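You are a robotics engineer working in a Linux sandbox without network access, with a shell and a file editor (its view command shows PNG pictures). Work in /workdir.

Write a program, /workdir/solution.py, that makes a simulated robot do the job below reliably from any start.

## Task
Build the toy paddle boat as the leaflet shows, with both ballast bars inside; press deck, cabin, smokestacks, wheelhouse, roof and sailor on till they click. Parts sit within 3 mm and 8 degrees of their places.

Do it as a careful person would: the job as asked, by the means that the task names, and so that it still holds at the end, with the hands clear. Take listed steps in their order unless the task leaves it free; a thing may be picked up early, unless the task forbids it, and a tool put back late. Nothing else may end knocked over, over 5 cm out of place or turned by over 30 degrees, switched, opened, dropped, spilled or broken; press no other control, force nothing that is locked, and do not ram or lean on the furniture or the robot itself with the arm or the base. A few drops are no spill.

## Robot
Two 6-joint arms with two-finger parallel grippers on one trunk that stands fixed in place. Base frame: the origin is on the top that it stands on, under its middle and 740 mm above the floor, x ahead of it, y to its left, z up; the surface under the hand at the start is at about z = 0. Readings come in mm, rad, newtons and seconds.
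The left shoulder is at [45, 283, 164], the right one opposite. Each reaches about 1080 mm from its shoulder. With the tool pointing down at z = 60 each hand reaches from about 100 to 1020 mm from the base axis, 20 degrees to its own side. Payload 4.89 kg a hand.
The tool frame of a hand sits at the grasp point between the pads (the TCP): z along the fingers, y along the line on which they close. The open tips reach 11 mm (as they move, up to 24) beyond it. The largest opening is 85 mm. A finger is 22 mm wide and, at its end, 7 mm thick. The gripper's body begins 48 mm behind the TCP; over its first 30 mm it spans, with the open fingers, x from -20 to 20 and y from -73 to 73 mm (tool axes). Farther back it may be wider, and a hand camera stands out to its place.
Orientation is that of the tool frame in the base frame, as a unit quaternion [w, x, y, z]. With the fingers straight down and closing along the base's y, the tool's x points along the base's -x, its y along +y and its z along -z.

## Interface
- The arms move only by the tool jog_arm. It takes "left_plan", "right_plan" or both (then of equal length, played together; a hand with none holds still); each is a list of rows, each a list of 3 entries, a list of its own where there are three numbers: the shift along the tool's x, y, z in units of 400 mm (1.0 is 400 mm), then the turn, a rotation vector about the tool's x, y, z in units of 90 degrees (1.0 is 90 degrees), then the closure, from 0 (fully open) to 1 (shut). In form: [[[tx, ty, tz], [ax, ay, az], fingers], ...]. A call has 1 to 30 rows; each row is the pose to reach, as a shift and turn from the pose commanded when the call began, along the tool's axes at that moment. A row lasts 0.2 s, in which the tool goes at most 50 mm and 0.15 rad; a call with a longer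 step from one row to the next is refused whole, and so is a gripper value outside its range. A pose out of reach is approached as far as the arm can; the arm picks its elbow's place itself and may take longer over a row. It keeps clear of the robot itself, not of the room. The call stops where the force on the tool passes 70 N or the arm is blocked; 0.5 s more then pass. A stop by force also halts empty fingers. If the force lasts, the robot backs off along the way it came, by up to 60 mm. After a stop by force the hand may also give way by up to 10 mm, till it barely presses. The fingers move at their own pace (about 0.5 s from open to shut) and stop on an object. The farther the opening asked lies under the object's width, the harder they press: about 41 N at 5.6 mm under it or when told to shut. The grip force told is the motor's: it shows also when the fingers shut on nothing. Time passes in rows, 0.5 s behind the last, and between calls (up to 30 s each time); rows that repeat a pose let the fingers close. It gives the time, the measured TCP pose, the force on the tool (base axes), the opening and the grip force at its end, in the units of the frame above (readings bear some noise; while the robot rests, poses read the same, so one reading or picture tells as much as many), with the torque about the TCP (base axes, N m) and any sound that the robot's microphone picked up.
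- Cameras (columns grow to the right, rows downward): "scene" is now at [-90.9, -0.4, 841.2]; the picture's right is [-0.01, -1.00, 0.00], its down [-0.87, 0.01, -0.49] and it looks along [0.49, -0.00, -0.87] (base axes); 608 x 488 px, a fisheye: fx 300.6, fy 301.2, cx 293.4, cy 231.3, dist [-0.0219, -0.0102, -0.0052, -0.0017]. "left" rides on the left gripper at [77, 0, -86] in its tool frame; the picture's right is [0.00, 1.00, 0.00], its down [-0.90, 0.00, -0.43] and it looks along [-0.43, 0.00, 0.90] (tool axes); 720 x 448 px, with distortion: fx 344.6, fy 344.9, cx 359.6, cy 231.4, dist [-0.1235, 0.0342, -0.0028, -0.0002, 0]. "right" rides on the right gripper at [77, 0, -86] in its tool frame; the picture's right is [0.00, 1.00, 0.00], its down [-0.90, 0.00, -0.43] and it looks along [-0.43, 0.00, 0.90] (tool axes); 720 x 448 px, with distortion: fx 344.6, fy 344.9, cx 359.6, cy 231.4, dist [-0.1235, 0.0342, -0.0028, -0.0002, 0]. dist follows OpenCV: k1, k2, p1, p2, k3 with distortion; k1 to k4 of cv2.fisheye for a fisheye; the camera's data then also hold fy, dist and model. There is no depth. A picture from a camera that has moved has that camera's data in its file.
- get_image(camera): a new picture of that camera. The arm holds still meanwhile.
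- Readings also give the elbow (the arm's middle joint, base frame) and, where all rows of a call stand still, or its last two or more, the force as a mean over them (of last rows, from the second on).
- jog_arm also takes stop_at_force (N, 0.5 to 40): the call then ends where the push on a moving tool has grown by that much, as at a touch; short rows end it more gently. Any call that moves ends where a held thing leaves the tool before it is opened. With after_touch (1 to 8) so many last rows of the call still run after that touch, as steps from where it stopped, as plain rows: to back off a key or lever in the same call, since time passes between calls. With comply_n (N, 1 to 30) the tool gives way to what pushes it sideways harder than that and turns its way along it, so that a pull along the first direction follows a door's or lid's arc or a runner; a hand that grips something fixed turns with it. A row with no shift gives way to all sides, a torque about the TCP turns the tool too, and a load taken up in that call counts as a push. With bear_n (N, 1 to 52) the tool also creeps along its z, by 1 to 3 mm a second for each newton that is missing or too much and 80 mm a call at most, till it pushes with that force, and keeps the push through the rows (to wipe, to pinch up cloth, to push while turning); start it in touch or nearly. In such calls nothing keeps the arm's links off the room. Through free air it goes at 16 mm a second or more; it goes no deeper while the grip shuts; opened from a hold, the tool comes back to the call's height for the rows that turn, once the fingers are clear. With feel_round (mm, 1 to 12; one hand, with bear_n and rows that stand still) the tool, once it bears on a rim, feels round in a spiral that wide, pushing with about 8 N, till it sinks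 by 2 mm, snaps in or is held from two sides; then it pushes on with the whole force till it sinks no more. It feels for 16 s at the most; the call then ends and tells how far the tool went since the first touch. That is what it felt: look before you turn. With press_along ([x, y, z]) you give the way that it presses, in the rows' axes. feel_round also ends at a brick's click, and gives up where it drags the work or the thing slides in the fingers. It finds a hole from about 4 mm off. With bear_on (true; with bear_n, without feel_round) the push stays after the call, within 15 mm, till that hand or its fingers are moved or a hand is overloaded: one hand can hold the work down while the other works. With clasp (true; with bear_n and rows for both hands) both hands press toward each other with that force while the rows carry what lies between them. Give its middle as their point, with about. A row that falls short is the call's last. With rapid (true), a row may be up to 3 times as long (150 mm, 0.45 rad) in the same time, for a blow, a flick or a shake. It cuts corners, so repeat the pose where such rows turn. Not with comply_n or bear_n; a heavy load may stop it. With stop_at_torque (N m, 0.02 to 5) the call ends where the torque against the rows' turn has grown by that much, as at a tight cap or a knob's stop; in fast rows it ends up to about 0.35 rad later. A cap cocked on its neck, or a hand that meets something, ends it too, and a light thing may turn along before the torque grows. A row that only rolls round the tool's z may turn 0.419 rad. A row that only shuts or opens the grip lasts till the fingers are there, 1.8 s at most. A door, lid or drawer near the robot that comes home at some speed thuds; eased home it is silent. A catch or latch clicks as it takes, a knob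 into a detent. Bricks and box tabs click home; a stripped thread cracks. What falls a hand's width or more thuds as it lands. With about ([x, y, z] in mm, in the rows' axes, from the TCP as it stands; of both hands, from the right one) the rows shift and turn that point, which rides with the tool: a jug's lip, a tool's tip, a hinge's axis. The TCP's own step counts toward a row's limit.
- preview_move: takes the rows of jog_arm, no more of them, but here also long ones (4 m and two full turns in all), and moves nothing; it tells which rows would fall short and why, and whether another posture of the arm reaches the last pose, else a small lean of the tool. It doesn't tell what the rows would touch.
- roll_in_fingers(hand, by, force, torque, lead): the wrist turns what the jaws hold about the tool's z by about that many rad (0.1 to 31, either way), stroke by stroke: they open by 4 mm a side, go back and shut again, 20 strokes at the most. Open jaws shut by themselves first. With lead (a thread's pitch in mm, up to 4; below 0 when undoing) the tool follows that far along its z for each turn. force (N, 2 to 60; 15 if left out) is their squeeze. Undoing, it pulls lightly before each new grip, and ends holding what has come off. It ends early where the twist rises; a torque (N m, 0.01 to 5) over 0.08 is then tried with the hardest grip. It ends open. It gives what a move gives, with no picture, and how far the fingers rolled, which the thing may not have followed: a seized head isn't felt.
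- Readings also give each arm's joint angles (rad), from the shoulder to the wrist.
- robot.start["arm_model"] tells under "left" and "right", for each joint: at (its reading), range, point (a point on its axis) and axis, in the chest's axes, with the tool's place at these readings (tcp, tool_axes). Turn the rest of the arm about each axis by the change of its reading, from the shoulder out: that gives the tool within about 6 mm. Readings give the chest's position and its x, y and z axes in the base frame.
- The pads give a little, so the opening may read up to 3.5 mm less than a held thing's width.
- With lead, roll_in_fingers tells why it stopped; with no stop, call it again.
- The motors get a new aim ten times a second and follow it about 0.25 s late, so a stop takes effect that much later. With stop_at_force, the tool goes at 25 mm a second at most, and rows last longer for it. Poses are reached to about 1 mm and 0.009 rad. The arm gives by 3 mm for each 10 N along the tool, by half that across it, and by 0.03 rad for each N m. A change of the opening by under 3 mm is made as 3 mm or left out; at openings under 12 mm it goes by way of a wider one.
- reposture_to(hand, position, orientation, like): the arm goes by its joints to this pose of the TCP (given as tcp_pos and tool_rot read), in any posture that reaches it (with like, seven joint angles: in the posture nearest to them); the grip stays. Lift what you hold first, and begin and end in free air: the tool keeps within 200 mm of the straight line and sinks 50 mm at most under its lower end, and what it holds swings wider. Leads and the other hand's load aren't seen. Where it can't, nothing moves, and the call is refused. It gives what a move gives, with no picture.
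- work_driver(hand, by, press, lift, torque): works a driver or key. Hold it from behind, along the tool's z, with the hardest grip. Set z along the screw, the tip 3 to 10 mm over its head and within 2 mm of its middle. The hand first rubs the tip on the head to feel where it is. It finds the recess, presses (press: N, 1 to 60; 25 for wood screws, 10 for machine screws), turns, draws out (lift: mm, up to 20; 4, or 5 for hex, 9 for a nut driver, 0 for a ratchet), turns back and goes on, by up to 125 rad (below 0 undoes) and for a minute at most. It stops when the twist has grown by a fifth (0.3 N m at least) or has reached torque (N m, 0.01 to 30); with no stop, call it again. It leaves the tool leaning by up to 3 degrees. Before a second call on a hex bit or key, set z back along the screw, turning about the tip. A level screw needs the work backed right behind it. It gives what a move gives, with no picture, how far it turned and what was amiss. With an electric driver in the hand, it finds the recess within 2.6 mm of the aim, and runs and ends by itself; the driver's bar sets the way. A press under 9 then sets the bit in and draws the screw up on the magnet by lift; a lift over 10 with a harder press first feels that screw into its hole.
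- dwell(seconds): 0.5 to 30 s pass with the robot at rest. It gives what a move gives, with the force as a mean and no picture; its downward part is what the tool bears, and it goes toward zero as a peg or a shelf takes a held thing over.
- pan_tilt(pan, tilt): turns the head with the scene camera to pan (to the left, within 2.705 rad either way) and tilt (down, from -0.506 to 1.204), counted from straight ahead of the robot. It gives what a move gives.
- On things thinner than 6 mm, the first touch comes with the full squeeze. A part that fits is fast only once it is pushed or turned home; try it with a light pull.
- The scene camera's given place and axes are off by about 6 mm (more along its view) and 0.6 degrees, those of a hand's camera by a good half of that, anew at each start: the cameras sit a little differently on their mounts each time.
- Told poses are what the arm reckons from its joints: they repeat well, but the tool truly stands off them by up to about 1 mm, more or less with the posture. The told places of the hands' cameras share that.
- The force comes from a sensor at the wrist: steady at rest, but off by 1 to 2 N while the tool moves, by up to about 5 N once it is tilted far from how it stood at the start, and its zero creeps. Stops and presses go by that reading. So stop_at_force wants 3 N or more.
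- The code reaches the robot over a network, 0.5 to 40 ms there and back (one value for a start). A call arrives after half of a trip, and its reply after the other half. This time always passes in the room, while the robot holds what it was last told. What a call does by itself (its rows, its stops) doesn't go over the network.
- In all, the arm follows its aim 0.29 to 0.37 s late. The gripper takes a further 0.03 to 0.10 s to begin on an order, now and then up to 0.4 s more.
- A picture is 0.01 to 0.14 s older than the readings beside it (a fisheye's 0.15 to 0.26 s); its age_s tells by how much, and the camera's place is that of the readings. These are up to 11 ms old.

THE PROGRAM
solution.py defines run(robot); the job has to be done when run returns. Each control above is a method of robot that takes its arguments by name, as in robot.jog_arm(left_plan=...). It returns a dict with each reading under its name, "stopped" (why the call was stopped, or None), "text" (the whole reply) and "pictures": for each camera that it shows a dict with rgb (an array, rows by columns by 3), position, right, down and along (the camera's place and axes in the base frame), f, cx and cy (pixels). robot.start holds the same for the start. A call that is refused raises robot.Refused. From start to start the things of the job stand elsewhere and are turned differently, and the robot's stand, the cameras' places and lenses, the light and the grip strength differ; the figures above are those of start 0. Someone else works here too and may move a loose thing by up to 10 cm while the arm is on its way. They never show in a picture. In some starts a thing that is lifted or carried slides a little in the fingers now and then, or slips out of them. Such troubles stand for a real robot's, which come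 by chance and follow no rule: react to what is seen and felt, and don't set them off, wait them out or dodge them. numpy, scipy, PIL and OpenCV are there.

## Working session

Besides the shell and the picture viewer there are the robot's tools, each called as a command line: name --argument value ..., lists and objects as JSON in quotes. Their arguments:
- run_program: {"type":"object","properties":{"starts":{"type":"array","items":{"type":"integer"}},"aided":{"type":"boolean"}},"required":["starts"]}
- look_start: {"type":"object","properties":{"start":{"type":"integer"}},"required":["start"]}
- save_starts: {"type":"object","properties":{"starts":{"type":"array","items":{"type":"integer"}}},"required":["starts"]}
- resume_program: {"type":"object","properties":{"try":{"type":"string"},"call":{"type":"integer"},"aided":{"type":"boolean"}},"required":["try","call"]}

Start 0 reads:
t: 0.0
left_tcp_pos: [635.7, 223.8, 270.8]
left_tool_rot: [-0.001, 0.0, 1.0, 0.001]
left_force: [0.0, 0.2, 0.2]
left_moment: [-0.02, 0.0, 0.0]
left_grip_width: 85.2
left_grasp_force: 0.1
left_joint angles: [0.106, 0.255, 0.0, 1.477, 1.728, 1.573, 0.106]
left_elbow: [165.0, 402.0, 575.0]
right_tcp_pos: [611.1, -387.0, 271.6]
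right_tool_rot: [0.0, 0.0, 1.0, -0.001]
right_force: [-0.1, -0.4, 0.2]
right_moment: [0.05, -0.01, 0.0]
right_grip_width: 85.2
right_grasp_force: 0.1
right_joint angles: [-0.185, 0.119, 0.0, 1.639, 1.758, 1.573, -0.185]
right_elbow: [111.1, -422.0, 586.0]
chest position: [0.1, 0.2, 163.8]
chest axes: [[1.0, 0.0, 0.0], [0.0, 1.0, 0.0], [0.0, 0.0, 1.0]]
head pan, tilt: [-0.005, 1.058]
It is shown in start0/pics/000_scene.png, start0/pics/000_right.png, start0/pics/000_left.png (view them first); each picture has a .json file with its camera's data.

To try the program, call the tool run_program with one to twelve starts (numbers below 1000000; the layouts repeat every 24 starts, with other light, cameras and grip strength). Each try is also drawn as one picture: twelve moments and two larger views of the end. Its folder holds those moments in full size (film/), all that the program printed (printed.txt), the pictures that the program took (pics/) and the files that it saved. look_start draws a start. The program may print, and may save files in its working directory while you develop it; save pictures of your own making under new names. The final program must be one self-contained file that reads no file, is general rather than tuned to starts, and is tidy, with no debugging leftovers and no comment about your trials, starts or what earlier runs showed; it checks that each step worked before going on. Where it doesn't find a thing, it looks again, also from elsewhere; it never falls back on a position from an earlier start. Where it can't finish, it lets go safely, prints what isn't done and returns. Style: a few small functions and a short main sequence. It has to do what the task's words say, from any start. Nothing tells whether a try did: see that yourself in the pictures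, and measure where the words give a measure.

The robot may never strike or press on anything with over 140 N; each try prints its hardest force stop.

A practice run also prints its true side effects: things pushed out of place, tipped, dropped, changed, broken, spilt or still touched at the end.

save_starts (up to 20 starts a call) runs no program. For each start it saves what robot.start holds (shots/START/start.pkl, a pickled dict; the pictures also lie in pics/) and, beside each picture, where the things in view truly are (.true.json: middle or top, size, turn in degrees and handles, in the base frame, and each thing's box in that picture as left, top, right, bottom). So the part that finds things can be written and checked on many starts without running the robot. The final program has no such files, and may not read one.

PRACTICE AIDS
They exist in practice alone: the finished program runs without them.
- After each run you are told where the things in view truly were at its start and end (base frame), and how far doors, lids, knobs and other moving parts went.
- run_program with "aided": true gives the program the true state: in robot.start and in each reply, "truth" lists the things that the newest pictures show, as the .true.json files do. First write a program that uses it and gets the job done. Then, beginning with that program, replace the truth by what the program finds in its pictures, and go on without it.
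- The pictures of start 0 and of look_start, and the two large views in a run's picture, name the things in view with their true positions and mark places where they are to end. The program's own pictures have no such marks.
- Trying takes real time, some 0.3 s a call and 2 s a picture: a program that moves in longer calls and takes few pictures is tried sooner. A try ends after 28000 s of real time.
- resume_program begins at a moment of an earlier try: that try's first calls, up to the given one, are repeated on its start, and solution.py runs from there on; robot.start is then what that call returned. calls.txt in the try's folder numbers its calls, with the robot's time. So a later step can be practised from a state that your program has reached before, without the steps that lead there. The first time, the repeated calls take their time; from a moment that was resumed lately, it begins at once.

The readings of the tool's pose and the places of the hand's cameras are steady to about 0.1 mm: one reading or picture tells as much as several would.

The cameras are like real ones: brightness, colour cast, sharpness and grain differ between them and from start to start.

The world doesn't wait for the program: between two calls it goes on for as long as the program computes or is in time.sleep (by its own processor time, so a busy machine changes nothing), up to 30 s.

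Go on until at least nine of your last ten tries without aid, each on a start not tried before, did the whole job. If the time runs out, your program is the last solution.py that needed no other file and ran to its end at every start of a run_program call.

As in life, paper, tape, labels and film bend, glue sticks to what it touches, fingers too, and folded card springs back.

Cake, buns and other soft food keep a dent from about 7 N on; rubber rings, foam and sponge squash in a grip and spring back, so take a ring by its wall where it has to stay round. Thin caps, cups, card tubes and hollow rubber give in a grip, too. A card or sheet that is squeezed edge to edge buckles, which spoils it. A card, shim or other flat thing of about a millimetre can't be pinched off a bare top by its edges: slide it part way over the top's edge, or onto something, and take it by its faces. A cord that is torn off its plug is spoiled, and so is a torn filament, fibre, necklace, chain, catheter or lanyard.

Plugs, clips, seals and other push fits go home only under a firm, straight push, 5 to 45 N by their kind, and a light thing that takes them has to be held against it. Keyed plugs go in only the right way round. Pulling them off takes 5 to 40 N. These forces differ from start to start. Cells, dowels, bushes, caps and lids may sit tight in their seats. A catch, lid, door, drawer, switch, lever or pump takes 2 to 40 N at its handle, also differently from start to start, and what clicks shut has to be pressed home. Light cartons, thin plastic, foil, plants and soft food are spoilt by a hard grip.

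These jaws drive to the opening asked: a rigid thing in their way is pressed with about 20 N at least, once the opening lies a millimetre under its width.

```bash
cd /workdir; ls -laR . | head -50; cat start0/pics/*.json; nproc; free -g; python3 -c "import cv2, scipy, numpy; print(cv2.__version__, scipy.__version__, numpy.__version__)"; python3 --version
```

```text
.:
total 16
drwxr-xr-x  4 agent agent 4096 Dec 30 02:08 .
drwxr-xr-x 22 root  root  4096 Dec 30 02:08 ..
drwxr-xr-x  2 agent agent 4096 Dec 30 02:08 pics
drwxr-xr-x  3 agent agent 4096 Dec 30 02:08 start0

./pics:
total 8
drwxr-xr-x 2 agent agent 4096 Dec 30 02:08 .
drwxr-xr-x 4 agent agent 4096 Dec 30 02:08 ..

./start0:
total 12
drwxr-xr-x 3 agent agent 4096 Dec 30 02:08 .
drwxr-xr-x 4 agent agent 4096 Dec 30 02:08 ..
drwxr-xr-x 2 agent agent 4096 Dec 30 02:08 pics

./start0/pics:
total 1264
drwxr-xr-x 2 agent agent   4096 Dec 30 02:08 .
drwxr-xr-x 3 agent agent   4096 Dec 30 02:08 ..
-rw-r--r-- 1 agent agent    267 Jan  1  1970 000_left.json
-rw-r--r-- 1 agent agent 414046 Jan  1  1970 000_left.png
-rw-r--r-- 1 agent agent    274 Jan  1  1970 000_right.json
-rw-r--r-- 1 agent agent 383263 Jan  1  1970 000_right.png
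-rw-r--r-- 1 agent agent    270 Jan  1  1970 000_scene.json
-rw-r--r-- 1 agent agent 469922 Jan  1  1970 000_scene.png
{"position": [558.9, 224.1, 357.2], "right": [0.0005, 1.0, 0.0029], "down": [0.9029, -0.0017, 0.43], "along": [0.43, 0.0024, -0.9029], "f": 344.6, "cx": 359.6, "cy": 231.4, "fy": 344.9, "dist": [-0.1235, 0.0342, -0.0028, -0.0002, 0], "model": "radial", "age_s": 0.09}{"position": [534.4, -386.9, 358.6], "right": [-0.0001, 1.0, -0.0011], "down": [0.9021, 0.0005, 0.4315], "along": [0.4315, -0.001, -0.9021], "f": 344.6, "cx": 359.6, "cy": 231.4, "fy": 344.9, "dist": [-0.1235, 0.0342, -0.0028, -0.0002, 0], "model": "radial", "age_s": 0.109}{"position": [-90.9, -0.4, 841.2], "right": [-0.006, -1.0, 0.0], "down": [-0.8714, 0.0052, -0.4905], "along": [0.4905, -0.0029, -0.8714], "f": 300.6, "cx": 293.4, "cy": 231.3, "fy": 301.2, "dist": [-0.0219, -0.0102, -0.0052, -0.0017], "model": "fisheye", "age_s": 0.214}2
               total        used        free      shared  buff/cache   available
Mem:               3           0           3           0           0           3
Swap:              0           0           0
4.12.0 1.16.1 2.3.5
Python 3.13.15
```

View /workdir/start0/pics/000_scene.png

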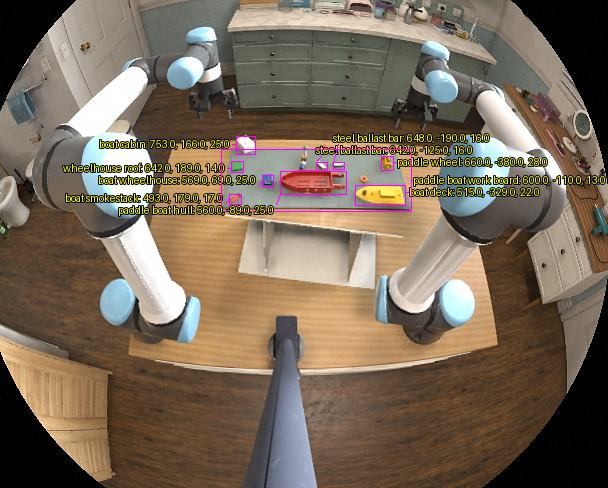

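View /workdir/start0/pics/000_right.png

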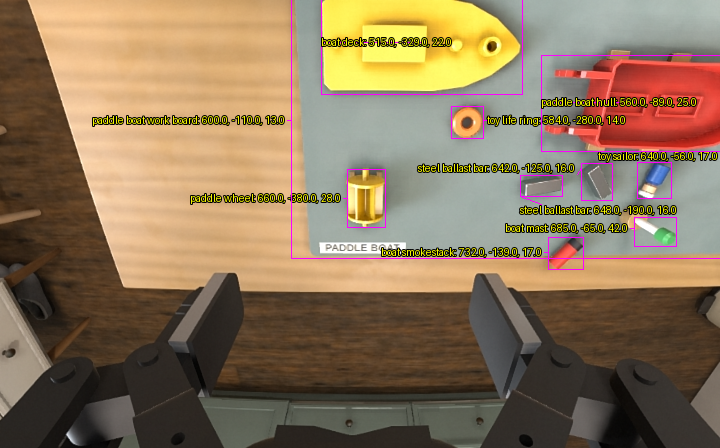

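View /workdir/start0/pics/000_left.png

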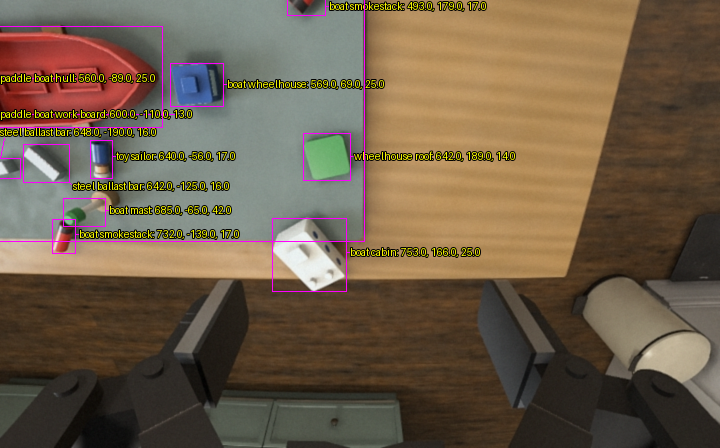

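save_starts --starts '[0,1,2,3,4,5,6,7,8,9,10,11]'

```text
shots/0: start.pkl, pics/000_scene.true.json, pics/000_right.true.json, pics/000_left.true.json
shots/1: start.pkl, pics/000_scene.true.json, pics/000_right.true.json, pics/000_left.true.json
shots/2: start.pkl, pics/000_scene.true.json, pics/000_right.true.json, pics/000_left.true.json
shots/3: start.pkl, pics/000_scene.true.json, pics/000_right.true.json, pics/000_left.true.json
shots/4: start.pkl, pics/000_scene.true.json, pics/000_right.true.json, pics/000_left.true.json
shots/5: start.pkl, pics/000_scene.true.json, pics/000_right.true.json, pics/000_left.true.json
shots/6: start.pkl, pics/000_scene.true.json, pics/000_right.true.json, pics/000_left.true.json
shots/7: start.pkl, pics/000_scene.true.json, pics/000_right.true.json, pics/000_left.true.json
shots/8: start.pkl, pics/000_scene.true.json, pics/000_right.true.json, pics/000_left.true.json
shots/9: start.pkl, pics/000_scene.true.json, pics/000_right.true.json, pics/000_left.true.json
shots/10: start.pkl, pics/000_scene.true.json, pics/000_right.true.json, pics/000_left.true.json
shots/11: start.pkl, pics/000_scene.true.json, pics/000_right.true.json, pics/000_left.true.json
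```

look_start --start 1

```text
t: 0.0
left_tcp_pos: [517.7, 216.4, 265.0]
left_tool_rot: [0.0, 0.0, 1.0, 0.0]
left_force: [-0.2, -0.5, 0.3]
left_moment: [0.07, -0.03, -0.01]
left_grip_width: 85.1
left_grasp_force: 0.1
left_joint angles: [0.148, -0.002, 0.0, 1.782, 1.782, 1.571, 0.148]
left_elbow: [59.1, 413.0, 589.0]
right_tcp_pos: [598.8, -244.3, 268.5]
right_tool_rot: [0.0, 0.0, 1.0, 0.0]
right_force: [-0.1, 0.0, 0.0]
right_moment: [0.01, -0.02, 0.0]
right_grip_width: 85.1
right_grasp_force: 0.0
right_joint angles: [0.077, 0.155, 0.0, 1.604, 1.759, 1.571, 0.077]
right_elbow: [125.1, -408.2, 584.1]
chest position: [0.1, -0.1, 164.1]
chest axes: [[1.0, 0.0, 0.0], [0.0, 1.0, 0.0], [0.0, 0.0, 1.0]]
head pan, tilt: [0.134, 1.038]
pictures: runs/002_start1/pics/000_scene.png, runs/002_start1/pics/000_right.png, runs/002_start1/pics/000_left.png
```

```bash
cd /workdir; ls -R shots/0 runs; python3 - <<'E'
import json,pickle
for c in ['scene','left','right']:
    print(c, open(f'shots/0/pics/000_{c}.true.json').read())
s=pickle.load(open('shots/0/start.pkl','rb'))
for k,v in s.items():
    if k=='pictures':
        for c,p in v.items():
            print(c,{a:(b if a!='rgb' else b.shape) for a,b in p.items()})
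    else: print(k,repr(v))
E
```

```text
runs:
002_start1

runs/002_start1:
pics

runs/002_start1/pics:
000_left.json
000_left.png
000_right.json
000_right.png
000_scene.json
000_scene.png

shots/0:
pics
start.pkl

shots/0/pics:
000_left.json
000_left.png
000_left.true.json
000_right.json
000_right.png
000_right.true.json
000_scene.json
000_scene.png
000_scene.true.json
scene {"time_s": 0.0, "things": [{"name": "steel ballast bar", "centre": [642.0, -125.0, 16.0], "size": [40.0, 14.0, 14.0], "yaw": -140.0, "tilt": 0, "foot_top_z": [9.0, 23.0], "box": [316, 162, 327, 171]}, {"name": "steel ballast bar", "centre": [648.0, -190.0, 16.0], "size": [40.0, 14.0, 14.0], "yaw": 100.0, "tilt": 0, "foot_top_z": [9.0, 23.0], "box": [333, 162, 344, 169]}, {"name": "paddle wheel", "centre": [660.0, -380.0, 28.0], "size": [38.0, 38.0, 62.0], "yaw": 90.0, "tilt": 90, "foot_top_z": [9.0, 47.0], "box": [381, 156, 393, 170]}, {"name": "toy life ring", "centre": [584.0, -280.0, 14.0], "size": [29.0, 29.0, 9.0], "yaw": -169.0, "tilt": 0, "foot_top_z": [9.0, 18.0]}, {"name": "boat mast", "centre": [685.0, -65.0, 42.0], "size": [15.0, 15.0, 66.0], "yaw": 90.0, "tilt": 0, "foot_top_z": [9.0, 75.0]}, {"name": "boat deck", "centre": [515.0, -329.0, 22.0], "size": [182.0, 80.0, 25.0], "yaw": 90.0, "tilt": 0, "foot_top_z": [9.0, 34.0], "box": [355, 185, 405, 205]}, {"name": "boat cabin", "centre": [753.0, 166.0, 25.0], "size": [74.0, 46.0, 36.0], "yaw": -147.0, "tilt": 10, "foot_top_z": [0.0, 50.0], "box": [236, 136, 255, 154]}, {"name": "boat smokestack", "centre": [732.0, -139.0, 17.0], "size": [16.0, 16.0, 40.0], "yaw": 54.0, "tilt": 90, "foot_top_z": [7.0, 26.0]}, {"name": "boat smokestack", "centre": [493.0, 179.0, 17.0], "size": [16.0, 16.0, 40.0], "yaw": 46.0, "tilt": 90, "foot_top_z": [7.0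, 26.0], "box": [229, 194, 241, 204]}, {"name": "boat wheelhouse", "centre": [569.0, 69.0, 25.0], "size": [34.0, 34.0, 31.0], "yaw": -178.0, "tilt": 0, "foot_top_z": [9.0, 40.0], "box": [262, 175, 273, 187]}, {"name": "wheelhouse roof", "centre": [642.0, 189.0, 14.0], "size": [40.0, 40.0, 10.0], "yaw": -168.0, "tilt": 0, "foot_top_z": [9.0, 19.0], "box": [231, 161, 243, 172]}, {"name": "toy sailor", "centre": [640.0, -56.0, 17.0], "size": [17.0, 17.0, 37.0], "yaw": -103.0, "tilt": 90, "foot_top_z": [7.0, 27.0]}, {"name": "paddle boat work board", "centre": [600.0, -110.0, 13.0], "size": [670.0, 280.0, 25.0], "yaw": 90.0, "tilt": 0, "foot_top_z": [0.0, 25.0], "box": [221, 149, 411, 211]}, {"name": "paddle boat hull", "centre": [560.0, -89.0, 25.0], "size": [227.0, 80.0, 32.0], "yaw": 90.0, "tilt": 0, "foot_top_z": [9.0, 41.0], "box": [280, 171, 346, 194]}]}
left {"time_s": 0.0, "things": [{"name": "steel ballast bar", "centre": [642.0, -125.0, 16.0], "size": [40.0, 14.0, 14.0], "yaw": -140.0, "tilt": 0, "foot_top_z": [9.0, 23.0], "box": [23, 144, 69, 182]}, {"name": "steel ballast bar", "centre": [648.0, -190.0, 16.0], "size": [40.0, 14.0, 14.0], "yaw": 100.0, "tilt": 0, "foot_top_z": [9.0, 23.0], "box": [-11, 158, 20, 178]}, {"name": "paddle wheel", "centre": [660.0, -380.0, 28.0], "size": [38.0, 38.0, 62.0], "yaw": 90.0, "tilt": 90, "foot_top_z": [9.0, 47.0]}, {"name": "toy life ring", "centre": [584.0, -280.0, 14.0], "size": [29.0, 29.0, 9.0], "yaw": -169.0, "tilt": 0, "foot_top_z": [9.0, 18.0]}, {"name": "boat mast", "centre": [685.0, -65.0, 42.0], "size": [15.0, 15.0, 66.0], "yaw": 90.0, "tilt": 0, "foot_top_z": [9.0, 75.0], "box": [63, 198, 105, 226]}, {"name": "boat deck", "centre": [515.0, -329.0, 22.0], "size": [182.0, 80.0, 25.0], "yaw": 90.0, "tilt": 0, "foot_top_z":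 [9.0, 34.0]}, {"name": "boat cabin", "centre": [753.0, 166.0, 25.0], "size": [74.0, 46.0, 36.0], "yaw": -147.0, "tilt": 10, "foot_top_z": [0.0, 50.0], "box": [272, 218, 346, 291]}, {"name": "boat smokestack", "centre": [732.0, -139.0, 17.0], "size": [16.0, 16.0, 40.0], "yaw": 54.0, "tilt": 90, "foot_top_z": [7.0, 26.0], "box": [52, 219, 75, 253]}, {"name": "boat smokestack", "centre": [493.0, 179.0, 17.0], "size": [16.0, 16.0, 40.0], "yaw": 46.0, "tilt": 90, "foot_top_z": [7.0, 26.0], "box": [287, -14, 325, 15]}, {"name": "boat wheelhouse", "centre": [569.0, 69.0, 25.0], "size": [34.0, 34.0, 31.0], "yaw": -178.0, "tilt": 0, "foot_top_z": [9.0, 40.0], "box": [170, 63, 223, 106]}, {"name": "wheelhouse roof", "centre": [642.0, 189.0, 14.0], "size": [40.0, 40.0, 10.0], "yaw": -168.0, "tilt": 0, "foot_top_z": [9.0, 19.0], "box": [303, 133, 350, 180]}, {"name": "toy sailor", "centre": [640.0, -56.0, 17.0], "size": [17.0, 17.0, 37.0], "yaw": -103.0, "tilt": 90, "foot_top_z": [7.0, 27.0], "box": [90, 140, 112, 178]}, {"name": "paddle boat work board", "centre": [600.0, -110.0, 13.0], "size": [670.0, 280.0, 25.0], "yaw": 90.0, "tilt": 0, "foot_top_z": [0.0, 25.0], "box": [-11, -14, 364, 241]}, {"name": "paddle boat hull", "centre": [560.0, -89.0, 25.0], "size": [227.0, 80.0, 32.0], "yaw": 90.0, "tilt": 0, "foot_top_z": [9.0, 41.0], "box": [-11, 26, 162, 127]}]}
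right {"time_s": 0.0, "things": [{"name": "steel ballast bar", "centre": [642.0, -125.0, 16.0], "size": [40.0, 14.0, 14.0], "yaw": -140.0, "tilt": 0, "foot_top_z": [9.0, 23.0], "box": [581, 163, 612, 200]}, {"name": "steel ballast bar", "centre": [648.0, -190.0, 16.0], "size": [40.0, 14.0, 14.0], "yaw": 100.0, "tilt": 0, "foot_top_z": [9.0, 23.0], "box": [520, 175, 562, 196]}, {"name": "paddle wheel", "centre": [660.0, -380.0, 28.0], "size": [38.0, 38.0, 62.0], "yaw": 90.0, "tilt": 90, "foot_top_z": [9.0, 47.0], "box": [347, 169, 385, 227]}, {"name": "toy life ring", "centre": [584.0, -280.0, 14.0], "size": [29.0, 29.0, 9.0], "yaw": -169.0, "tilt": 0, "foot_top_z": [9.0, 18.0], "box": [451, 106, 483, 138]}, {"name": "boat mast", "centre": [685.0, -65.0, 42.0], "size": [15.0, 15.0, 66.0], "yaw": 90.0, "tilt": 0, "foot_top_z": [9.0, 75.0], "box": [634, 217, 676, 246]}, {"name": "boat deck", "centre": [515.0, -329.0, 22.0], "size": [182.0, 80.0, 25.0], "yaw": 90.0, "tilt": 0, "foot_top_z": [9.0, 34.0], "box": [321, -4, 522, 94]}, {"name": "boat cabin", "centre": [753.0, 166.0, 25.0], "size": [74.0, 46.0, 36.0], "yaw": -147.0, "tilt": 10, "foot_top_z": [0.0, 50.0]}, {"name": "boat smokestack", "centre": [732.0, -139.0, 17.0], "size": [16.0, 16.0, 40.0], "yaw": 54.0, "tilt": 90, "foot_top_z": [7.0, 26.0], "box": [548, 237, 583, 269]}, {"name": "boat smokestack", "centre": [493.0, 179.0, 17.0], "size": [16.0, 16.0, 40.0], "yaw": 46.0, "tilt": 90, "foot_top_z": [7.0, 26.0]}, {"name": "boat wheelhouse", "centre": [569.0, 69.0, 25.0], "size": [34.0, 34.0, 31.0], "yaw": -178.0, "tilt": 0, "foot_top_z": [9.0, 40.0]}, {"name": "wheelhouse roof", "centre": [642.0, 189.0, 14.0], "size": [40.0, 40.0, 10.0], "yaw": -168.0, "tilt": 0, "foot_top_z": [9.0, 19.0]}, {"name": "toy sailor", "centre":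 [640.0, -56.0, 17.0], "size": [17.0, 17.0, 37.0], "yaw": -103.0, "tilt": 90, "foot_top_z": [7.0, 27.0], "box": [637, 162, 671, 198]}, {"name": "paddle boat work board", "centre": [600.0, -110.0, 13.0], "size": [670.0, 280.0, 25.0], "yaw": 90.0, "tilt": 0, "foot_top_z": [0.0, 25.0], "box": [291, -13, 730, 258]}, {"name": "paddle boat hull", "centre": [560.0, -89.0, 25.0], "size": [227.0, 80.0, 32.0], "yaw": 90.0, "tilt": 0, "foot_top_z": [9.0, 41.0], "box": [541, 55, 729, 151]}]}
stopped None
text 't: 0.0\nleft_tcp_pos: [635.7, 223.8, 270.8]\nleft_tool_rot: [-0.001, 0.0, 1.0, 0.001]\nleft_force: [0.0, 0.2, 0.2]\nleft_moment: [-0.02, 0.0, 0.0]\nleft_grip_width: 85.2\nleft_grasp_force: 0.1\nleft_joint angles: [0.106, 0.255, 0.0, 1.477, 1.728, 1.573, 0.106]\nleft_elbow: [165.0, 402.0, 575.0]\nright_tcp_pos: [611.1, -387.0, 271.6]\nright_tool_rot: [0.0, 0.0, 1.0, -0.001]\nright_force: [-0.1, -0.4, 0.2]\nright_moment: [0.05, -0.01, 0.0]\nright_grip_width: 85.2\nright_grasp_force: 0.1\nright_joint angles: [-0.185, 0.119, 0.0, 1.639, 1.758, 1.573, -0.185]\nright_elbow: [111.1, -422.0, 586.0]\nchest position: [0.1, 0.2, 163.8]\nchest axes: [[1.0, 0.0, 0.0], [0.0, 1.0, 0.0], [0.0, 0.0, 1.0]]\nhead pan, tilt: [-0.005, 1.058]'
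t 0.0
left_tcp_pos [635.7, 223.8, 270.8]
left_tool_rot [-0.001, 0.0, 1.0, 0.001]
left_force [0.0, 0.2, 0.2]
left_moment [-0.02, 0.0, 0.0]
left_grip_width 85.2
left_grasp_force 0.1
left_joint angles [0.106, 0.255, 0.0, 1.477, 1.728, 1.573, 0.106]
left_elbow [165.0, 402.0, 575.0]
right_tcp_pos [611.1, -387.0, 271.6]
right_tool_rot [0.0, 0.0, 1.0, -0.001]
right_force [-0.1, -0.4, 0.2]
right_moment [0.05, -0.01, 0.0]
right_grip_width 85.2
right_grasp_force 0.1
right_joint angles [-0.185, 0.119, 0.0, 1.639, 1.758, 1.573, -0.185]
right_elbow [111.1, -422.0, 586.0]
chest position [0.1, 0.2, 163.8]
chest axes [[1.0, 0.0, 0.0], [0.0, 1.0, 0.0], [0.0, 0.0, 1.0]]
head pan, tilt [-0.005, 1.058]
scene {'position': array([-9.090e+01, -4.000e-01,  8.412e+02]), 'right': array([-0.006, -1.   ,  0.   ]), 'down': array([-0.8714,  0.0052, -0.4905]), 'along': array([ 0.4905, -0.0029, -0.8714]), 'f': 300.6, 'cx': 293.4, 'cy': 231.3, 'fy': 301.2, 'dist': array([-0.0219, -0.0102, -0.0052, -0.0017]), 'model': 'fisheye', 'age_s': 0.214, 'rgb': (488, 608, 3)}
right {'position': array([ 534.4, -386.9,  358.6]), 'right': array([-1.0e-04,  1.0e+00, -1.1e-03]), 'down': array([9.021e-01, 5.000e-04, 4.315e-01]), 'along': array([ 0.4315, -0.001 , -0.9021]), 'f': 344.6, 'cx': 359.6, 'cy': 231.4, 'fy': 344.9, 'dist': array([-0.1235,  0.0342, -0.0028, -0.0002,  0.    ]), 'model': 'radial', 'age_s': 0.109, 'rgb': (448, 720, 3)}
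left {'position': array([558.9, 224.1, 357.2]), 'right': array([5.0e-04, 1.0e+00, 2.9e-03]), 'down': array([ 0.9029, -0.0017,  0.43  ]), 'along': array([ 0.43  ,  0.0024, -0.9029]), 'f': 344.6, 'cx': 359.6, 'cy': 231.4, 'fy': 344.9, 'dist': array([-0.1235,  0.0342, -0.0028, -0.0002,  0.    ]), 'model': 'radial', 'age_s': 0.09, 'rgb': (448, 720, 3)}
arm_model {'left': {'at': [0.10681, 0.25395, 0.00017, 1.47655, 1.72857, 1.57237, 0.10681], 'range': [[-2.96706, 2.96706], [-1.65806, 1.95477], [0.0, 0.0], [0.03491, 2.86234], [-1.15192, 4.76475], [-2.96706, 2.96706], [-3.05433, 3.05433]], 'point': [[60.0, 420.0, 0.0], [45.3, 282.8, 0.0], [45.3, 282.8, 0.0], [165.4, 401.7, 411.4], [550.2, 360.4, 349.0], [536.7, 234.1, 349.0], [636.0, 223.6, 248.8]], 'axis': [[0.0, 0.0, -1.0], [0.1066, 0.9943, 0.0], [0.0, 0.0, 0.0], [0.1066, 0.9943, 0.0], [-0.1066, -0.9943, 0.0], [0.9943, -0.1066, -0.002], [0.0018, -0.0018, 1.0]], 'slides': [False, False, False, False, False, False, False], 'tcp': [635.7, 223.9, 106.8], 'tool_axes': [[-1.0, 0.0, 0.0018], [0.0, 1.0, 0.0018], [-0.0018, 0.0018, -1.0]]}, 'right': {'at': [-0.18431, 0.11833, 0.0, 1.63817, 1.75685, 1.57272, -0.18483], 'range': [[-2.96706, 2.96706], [-1.65806, 1.95477], [0.0, 0.0], [0.03491, 2.86234], [-1.15192, 4.76475], [-2.96706, 2.96706], [-3.05433, 3.05433]], 'point': [[60.0, -420.0, 0.0], [85.3, -284.3, 0.0], [85.3, -284.3, 0.0], [110.6, -422.3, 422.1], [489.4, -492.9, 349.6], [512.6, -368.1, 349.6], [610.9, -386.6, 249.7]], 'axis': [[0.0, 0.0, 1.0], [0.1832, 0.9831, 0.0], [0.0, 0.0, 0.0], [0.1832, 0.9831, 0.0], [-0.1832, -0.9831, 0.0], [-0.9831, 0.1832, -0.0003], [-0.0001, -0.002, -1.0]], 'slides': [False, False, False, False, False, False, False], 'tcp': [610.9, -386.9, 107.6], 'tool_axes': [[-1.0, -0.0006, 0.0001], [-0.0006, 1.0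, -0.002], [-0.0001, -0.002, -1.0]]}}
```

View /workdir/runs/002_start1/pics/000_scene.png

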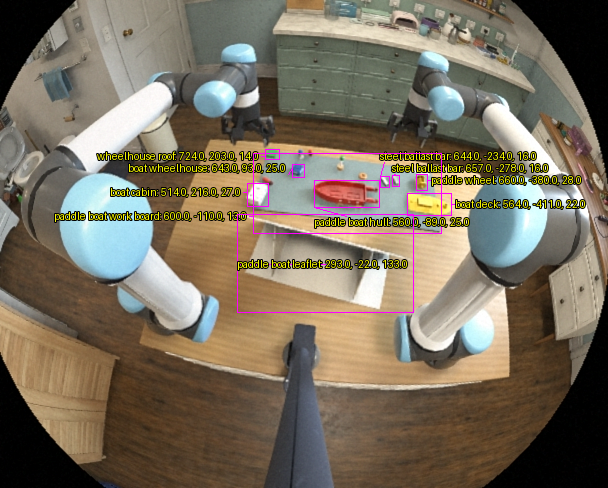

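View /workdir/runs/002_start1/pics/000_right.png

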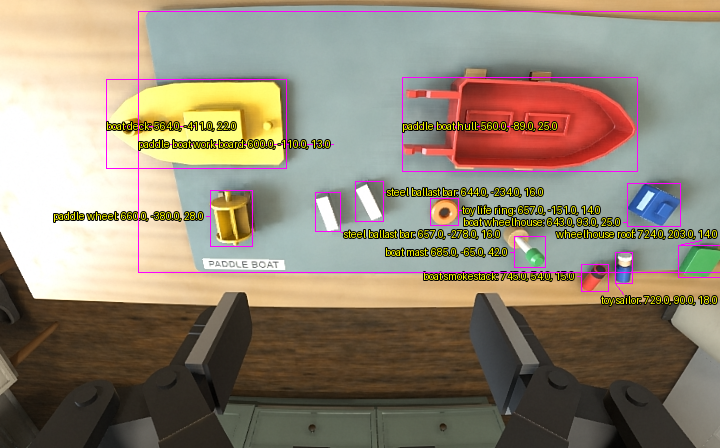

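View /workdir/runs/002_start1/pics/000_left.png

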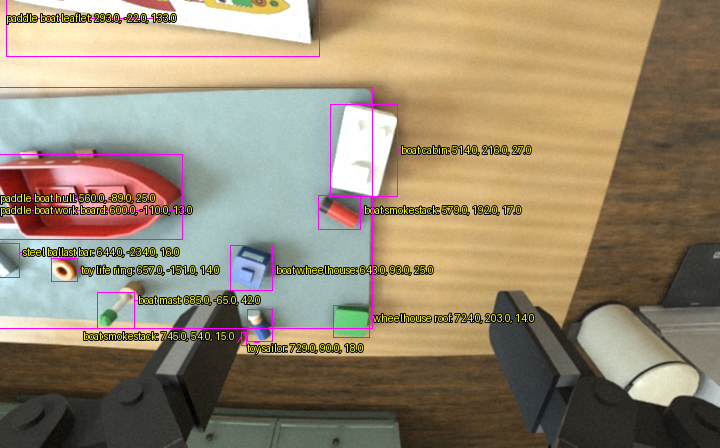

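save_starts --starts '[12,13,14,15,16,17,18,19,20,21,22,23]'

```text
shots/12: start.pkl, pics/000_scene.true.json, pics/000_right.true.json, pics/000_left.true.json
shots/13: start.pkl, pics/000_scene.true.json, pics/000_right.true.json, pics/000_left.true.json
shots/14: start.pkl, pics/000_scene.true.json, pics/000_right.true.json, pics/000_left.true.json
shots/15: start.pkl, pics/000_scene.true.json, pics/000_right.true.json, pics/000_left.true.json
shots/16: start.pkl, pics/000_scene.true.json, pics/000_right.true.json, pics/000_left.true.json
shots/17: start.pkl, pics/000_scene.true.json, pics/000_right.true.json, pics/000_left.true.json
shots/18: start.pkl, pics/000_scene.true.json, pics/000_right.true.json, pics/000_left.true.json
shots/19: start.pkl, pics/000_scene.true.json, pics/000_right.true.json, pics/000_left.true.json
shots/20: start.pkl, pics/000_scene.true.json, pics/000_right.true.json, pics/000_left.true.json
shots/21: start.pkl, pics/000_scene.true.json, pics/000_right.true.json, pics/000_left.true.json
shots/22: start.pkl, pics/000_scene.true.json, pics/000_right.true.json, pics/000_left.true.json
shots/23: start.pkl, pics/000_scene.true.json, pics/000_right.true.json, pics/000_left.true.json
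```

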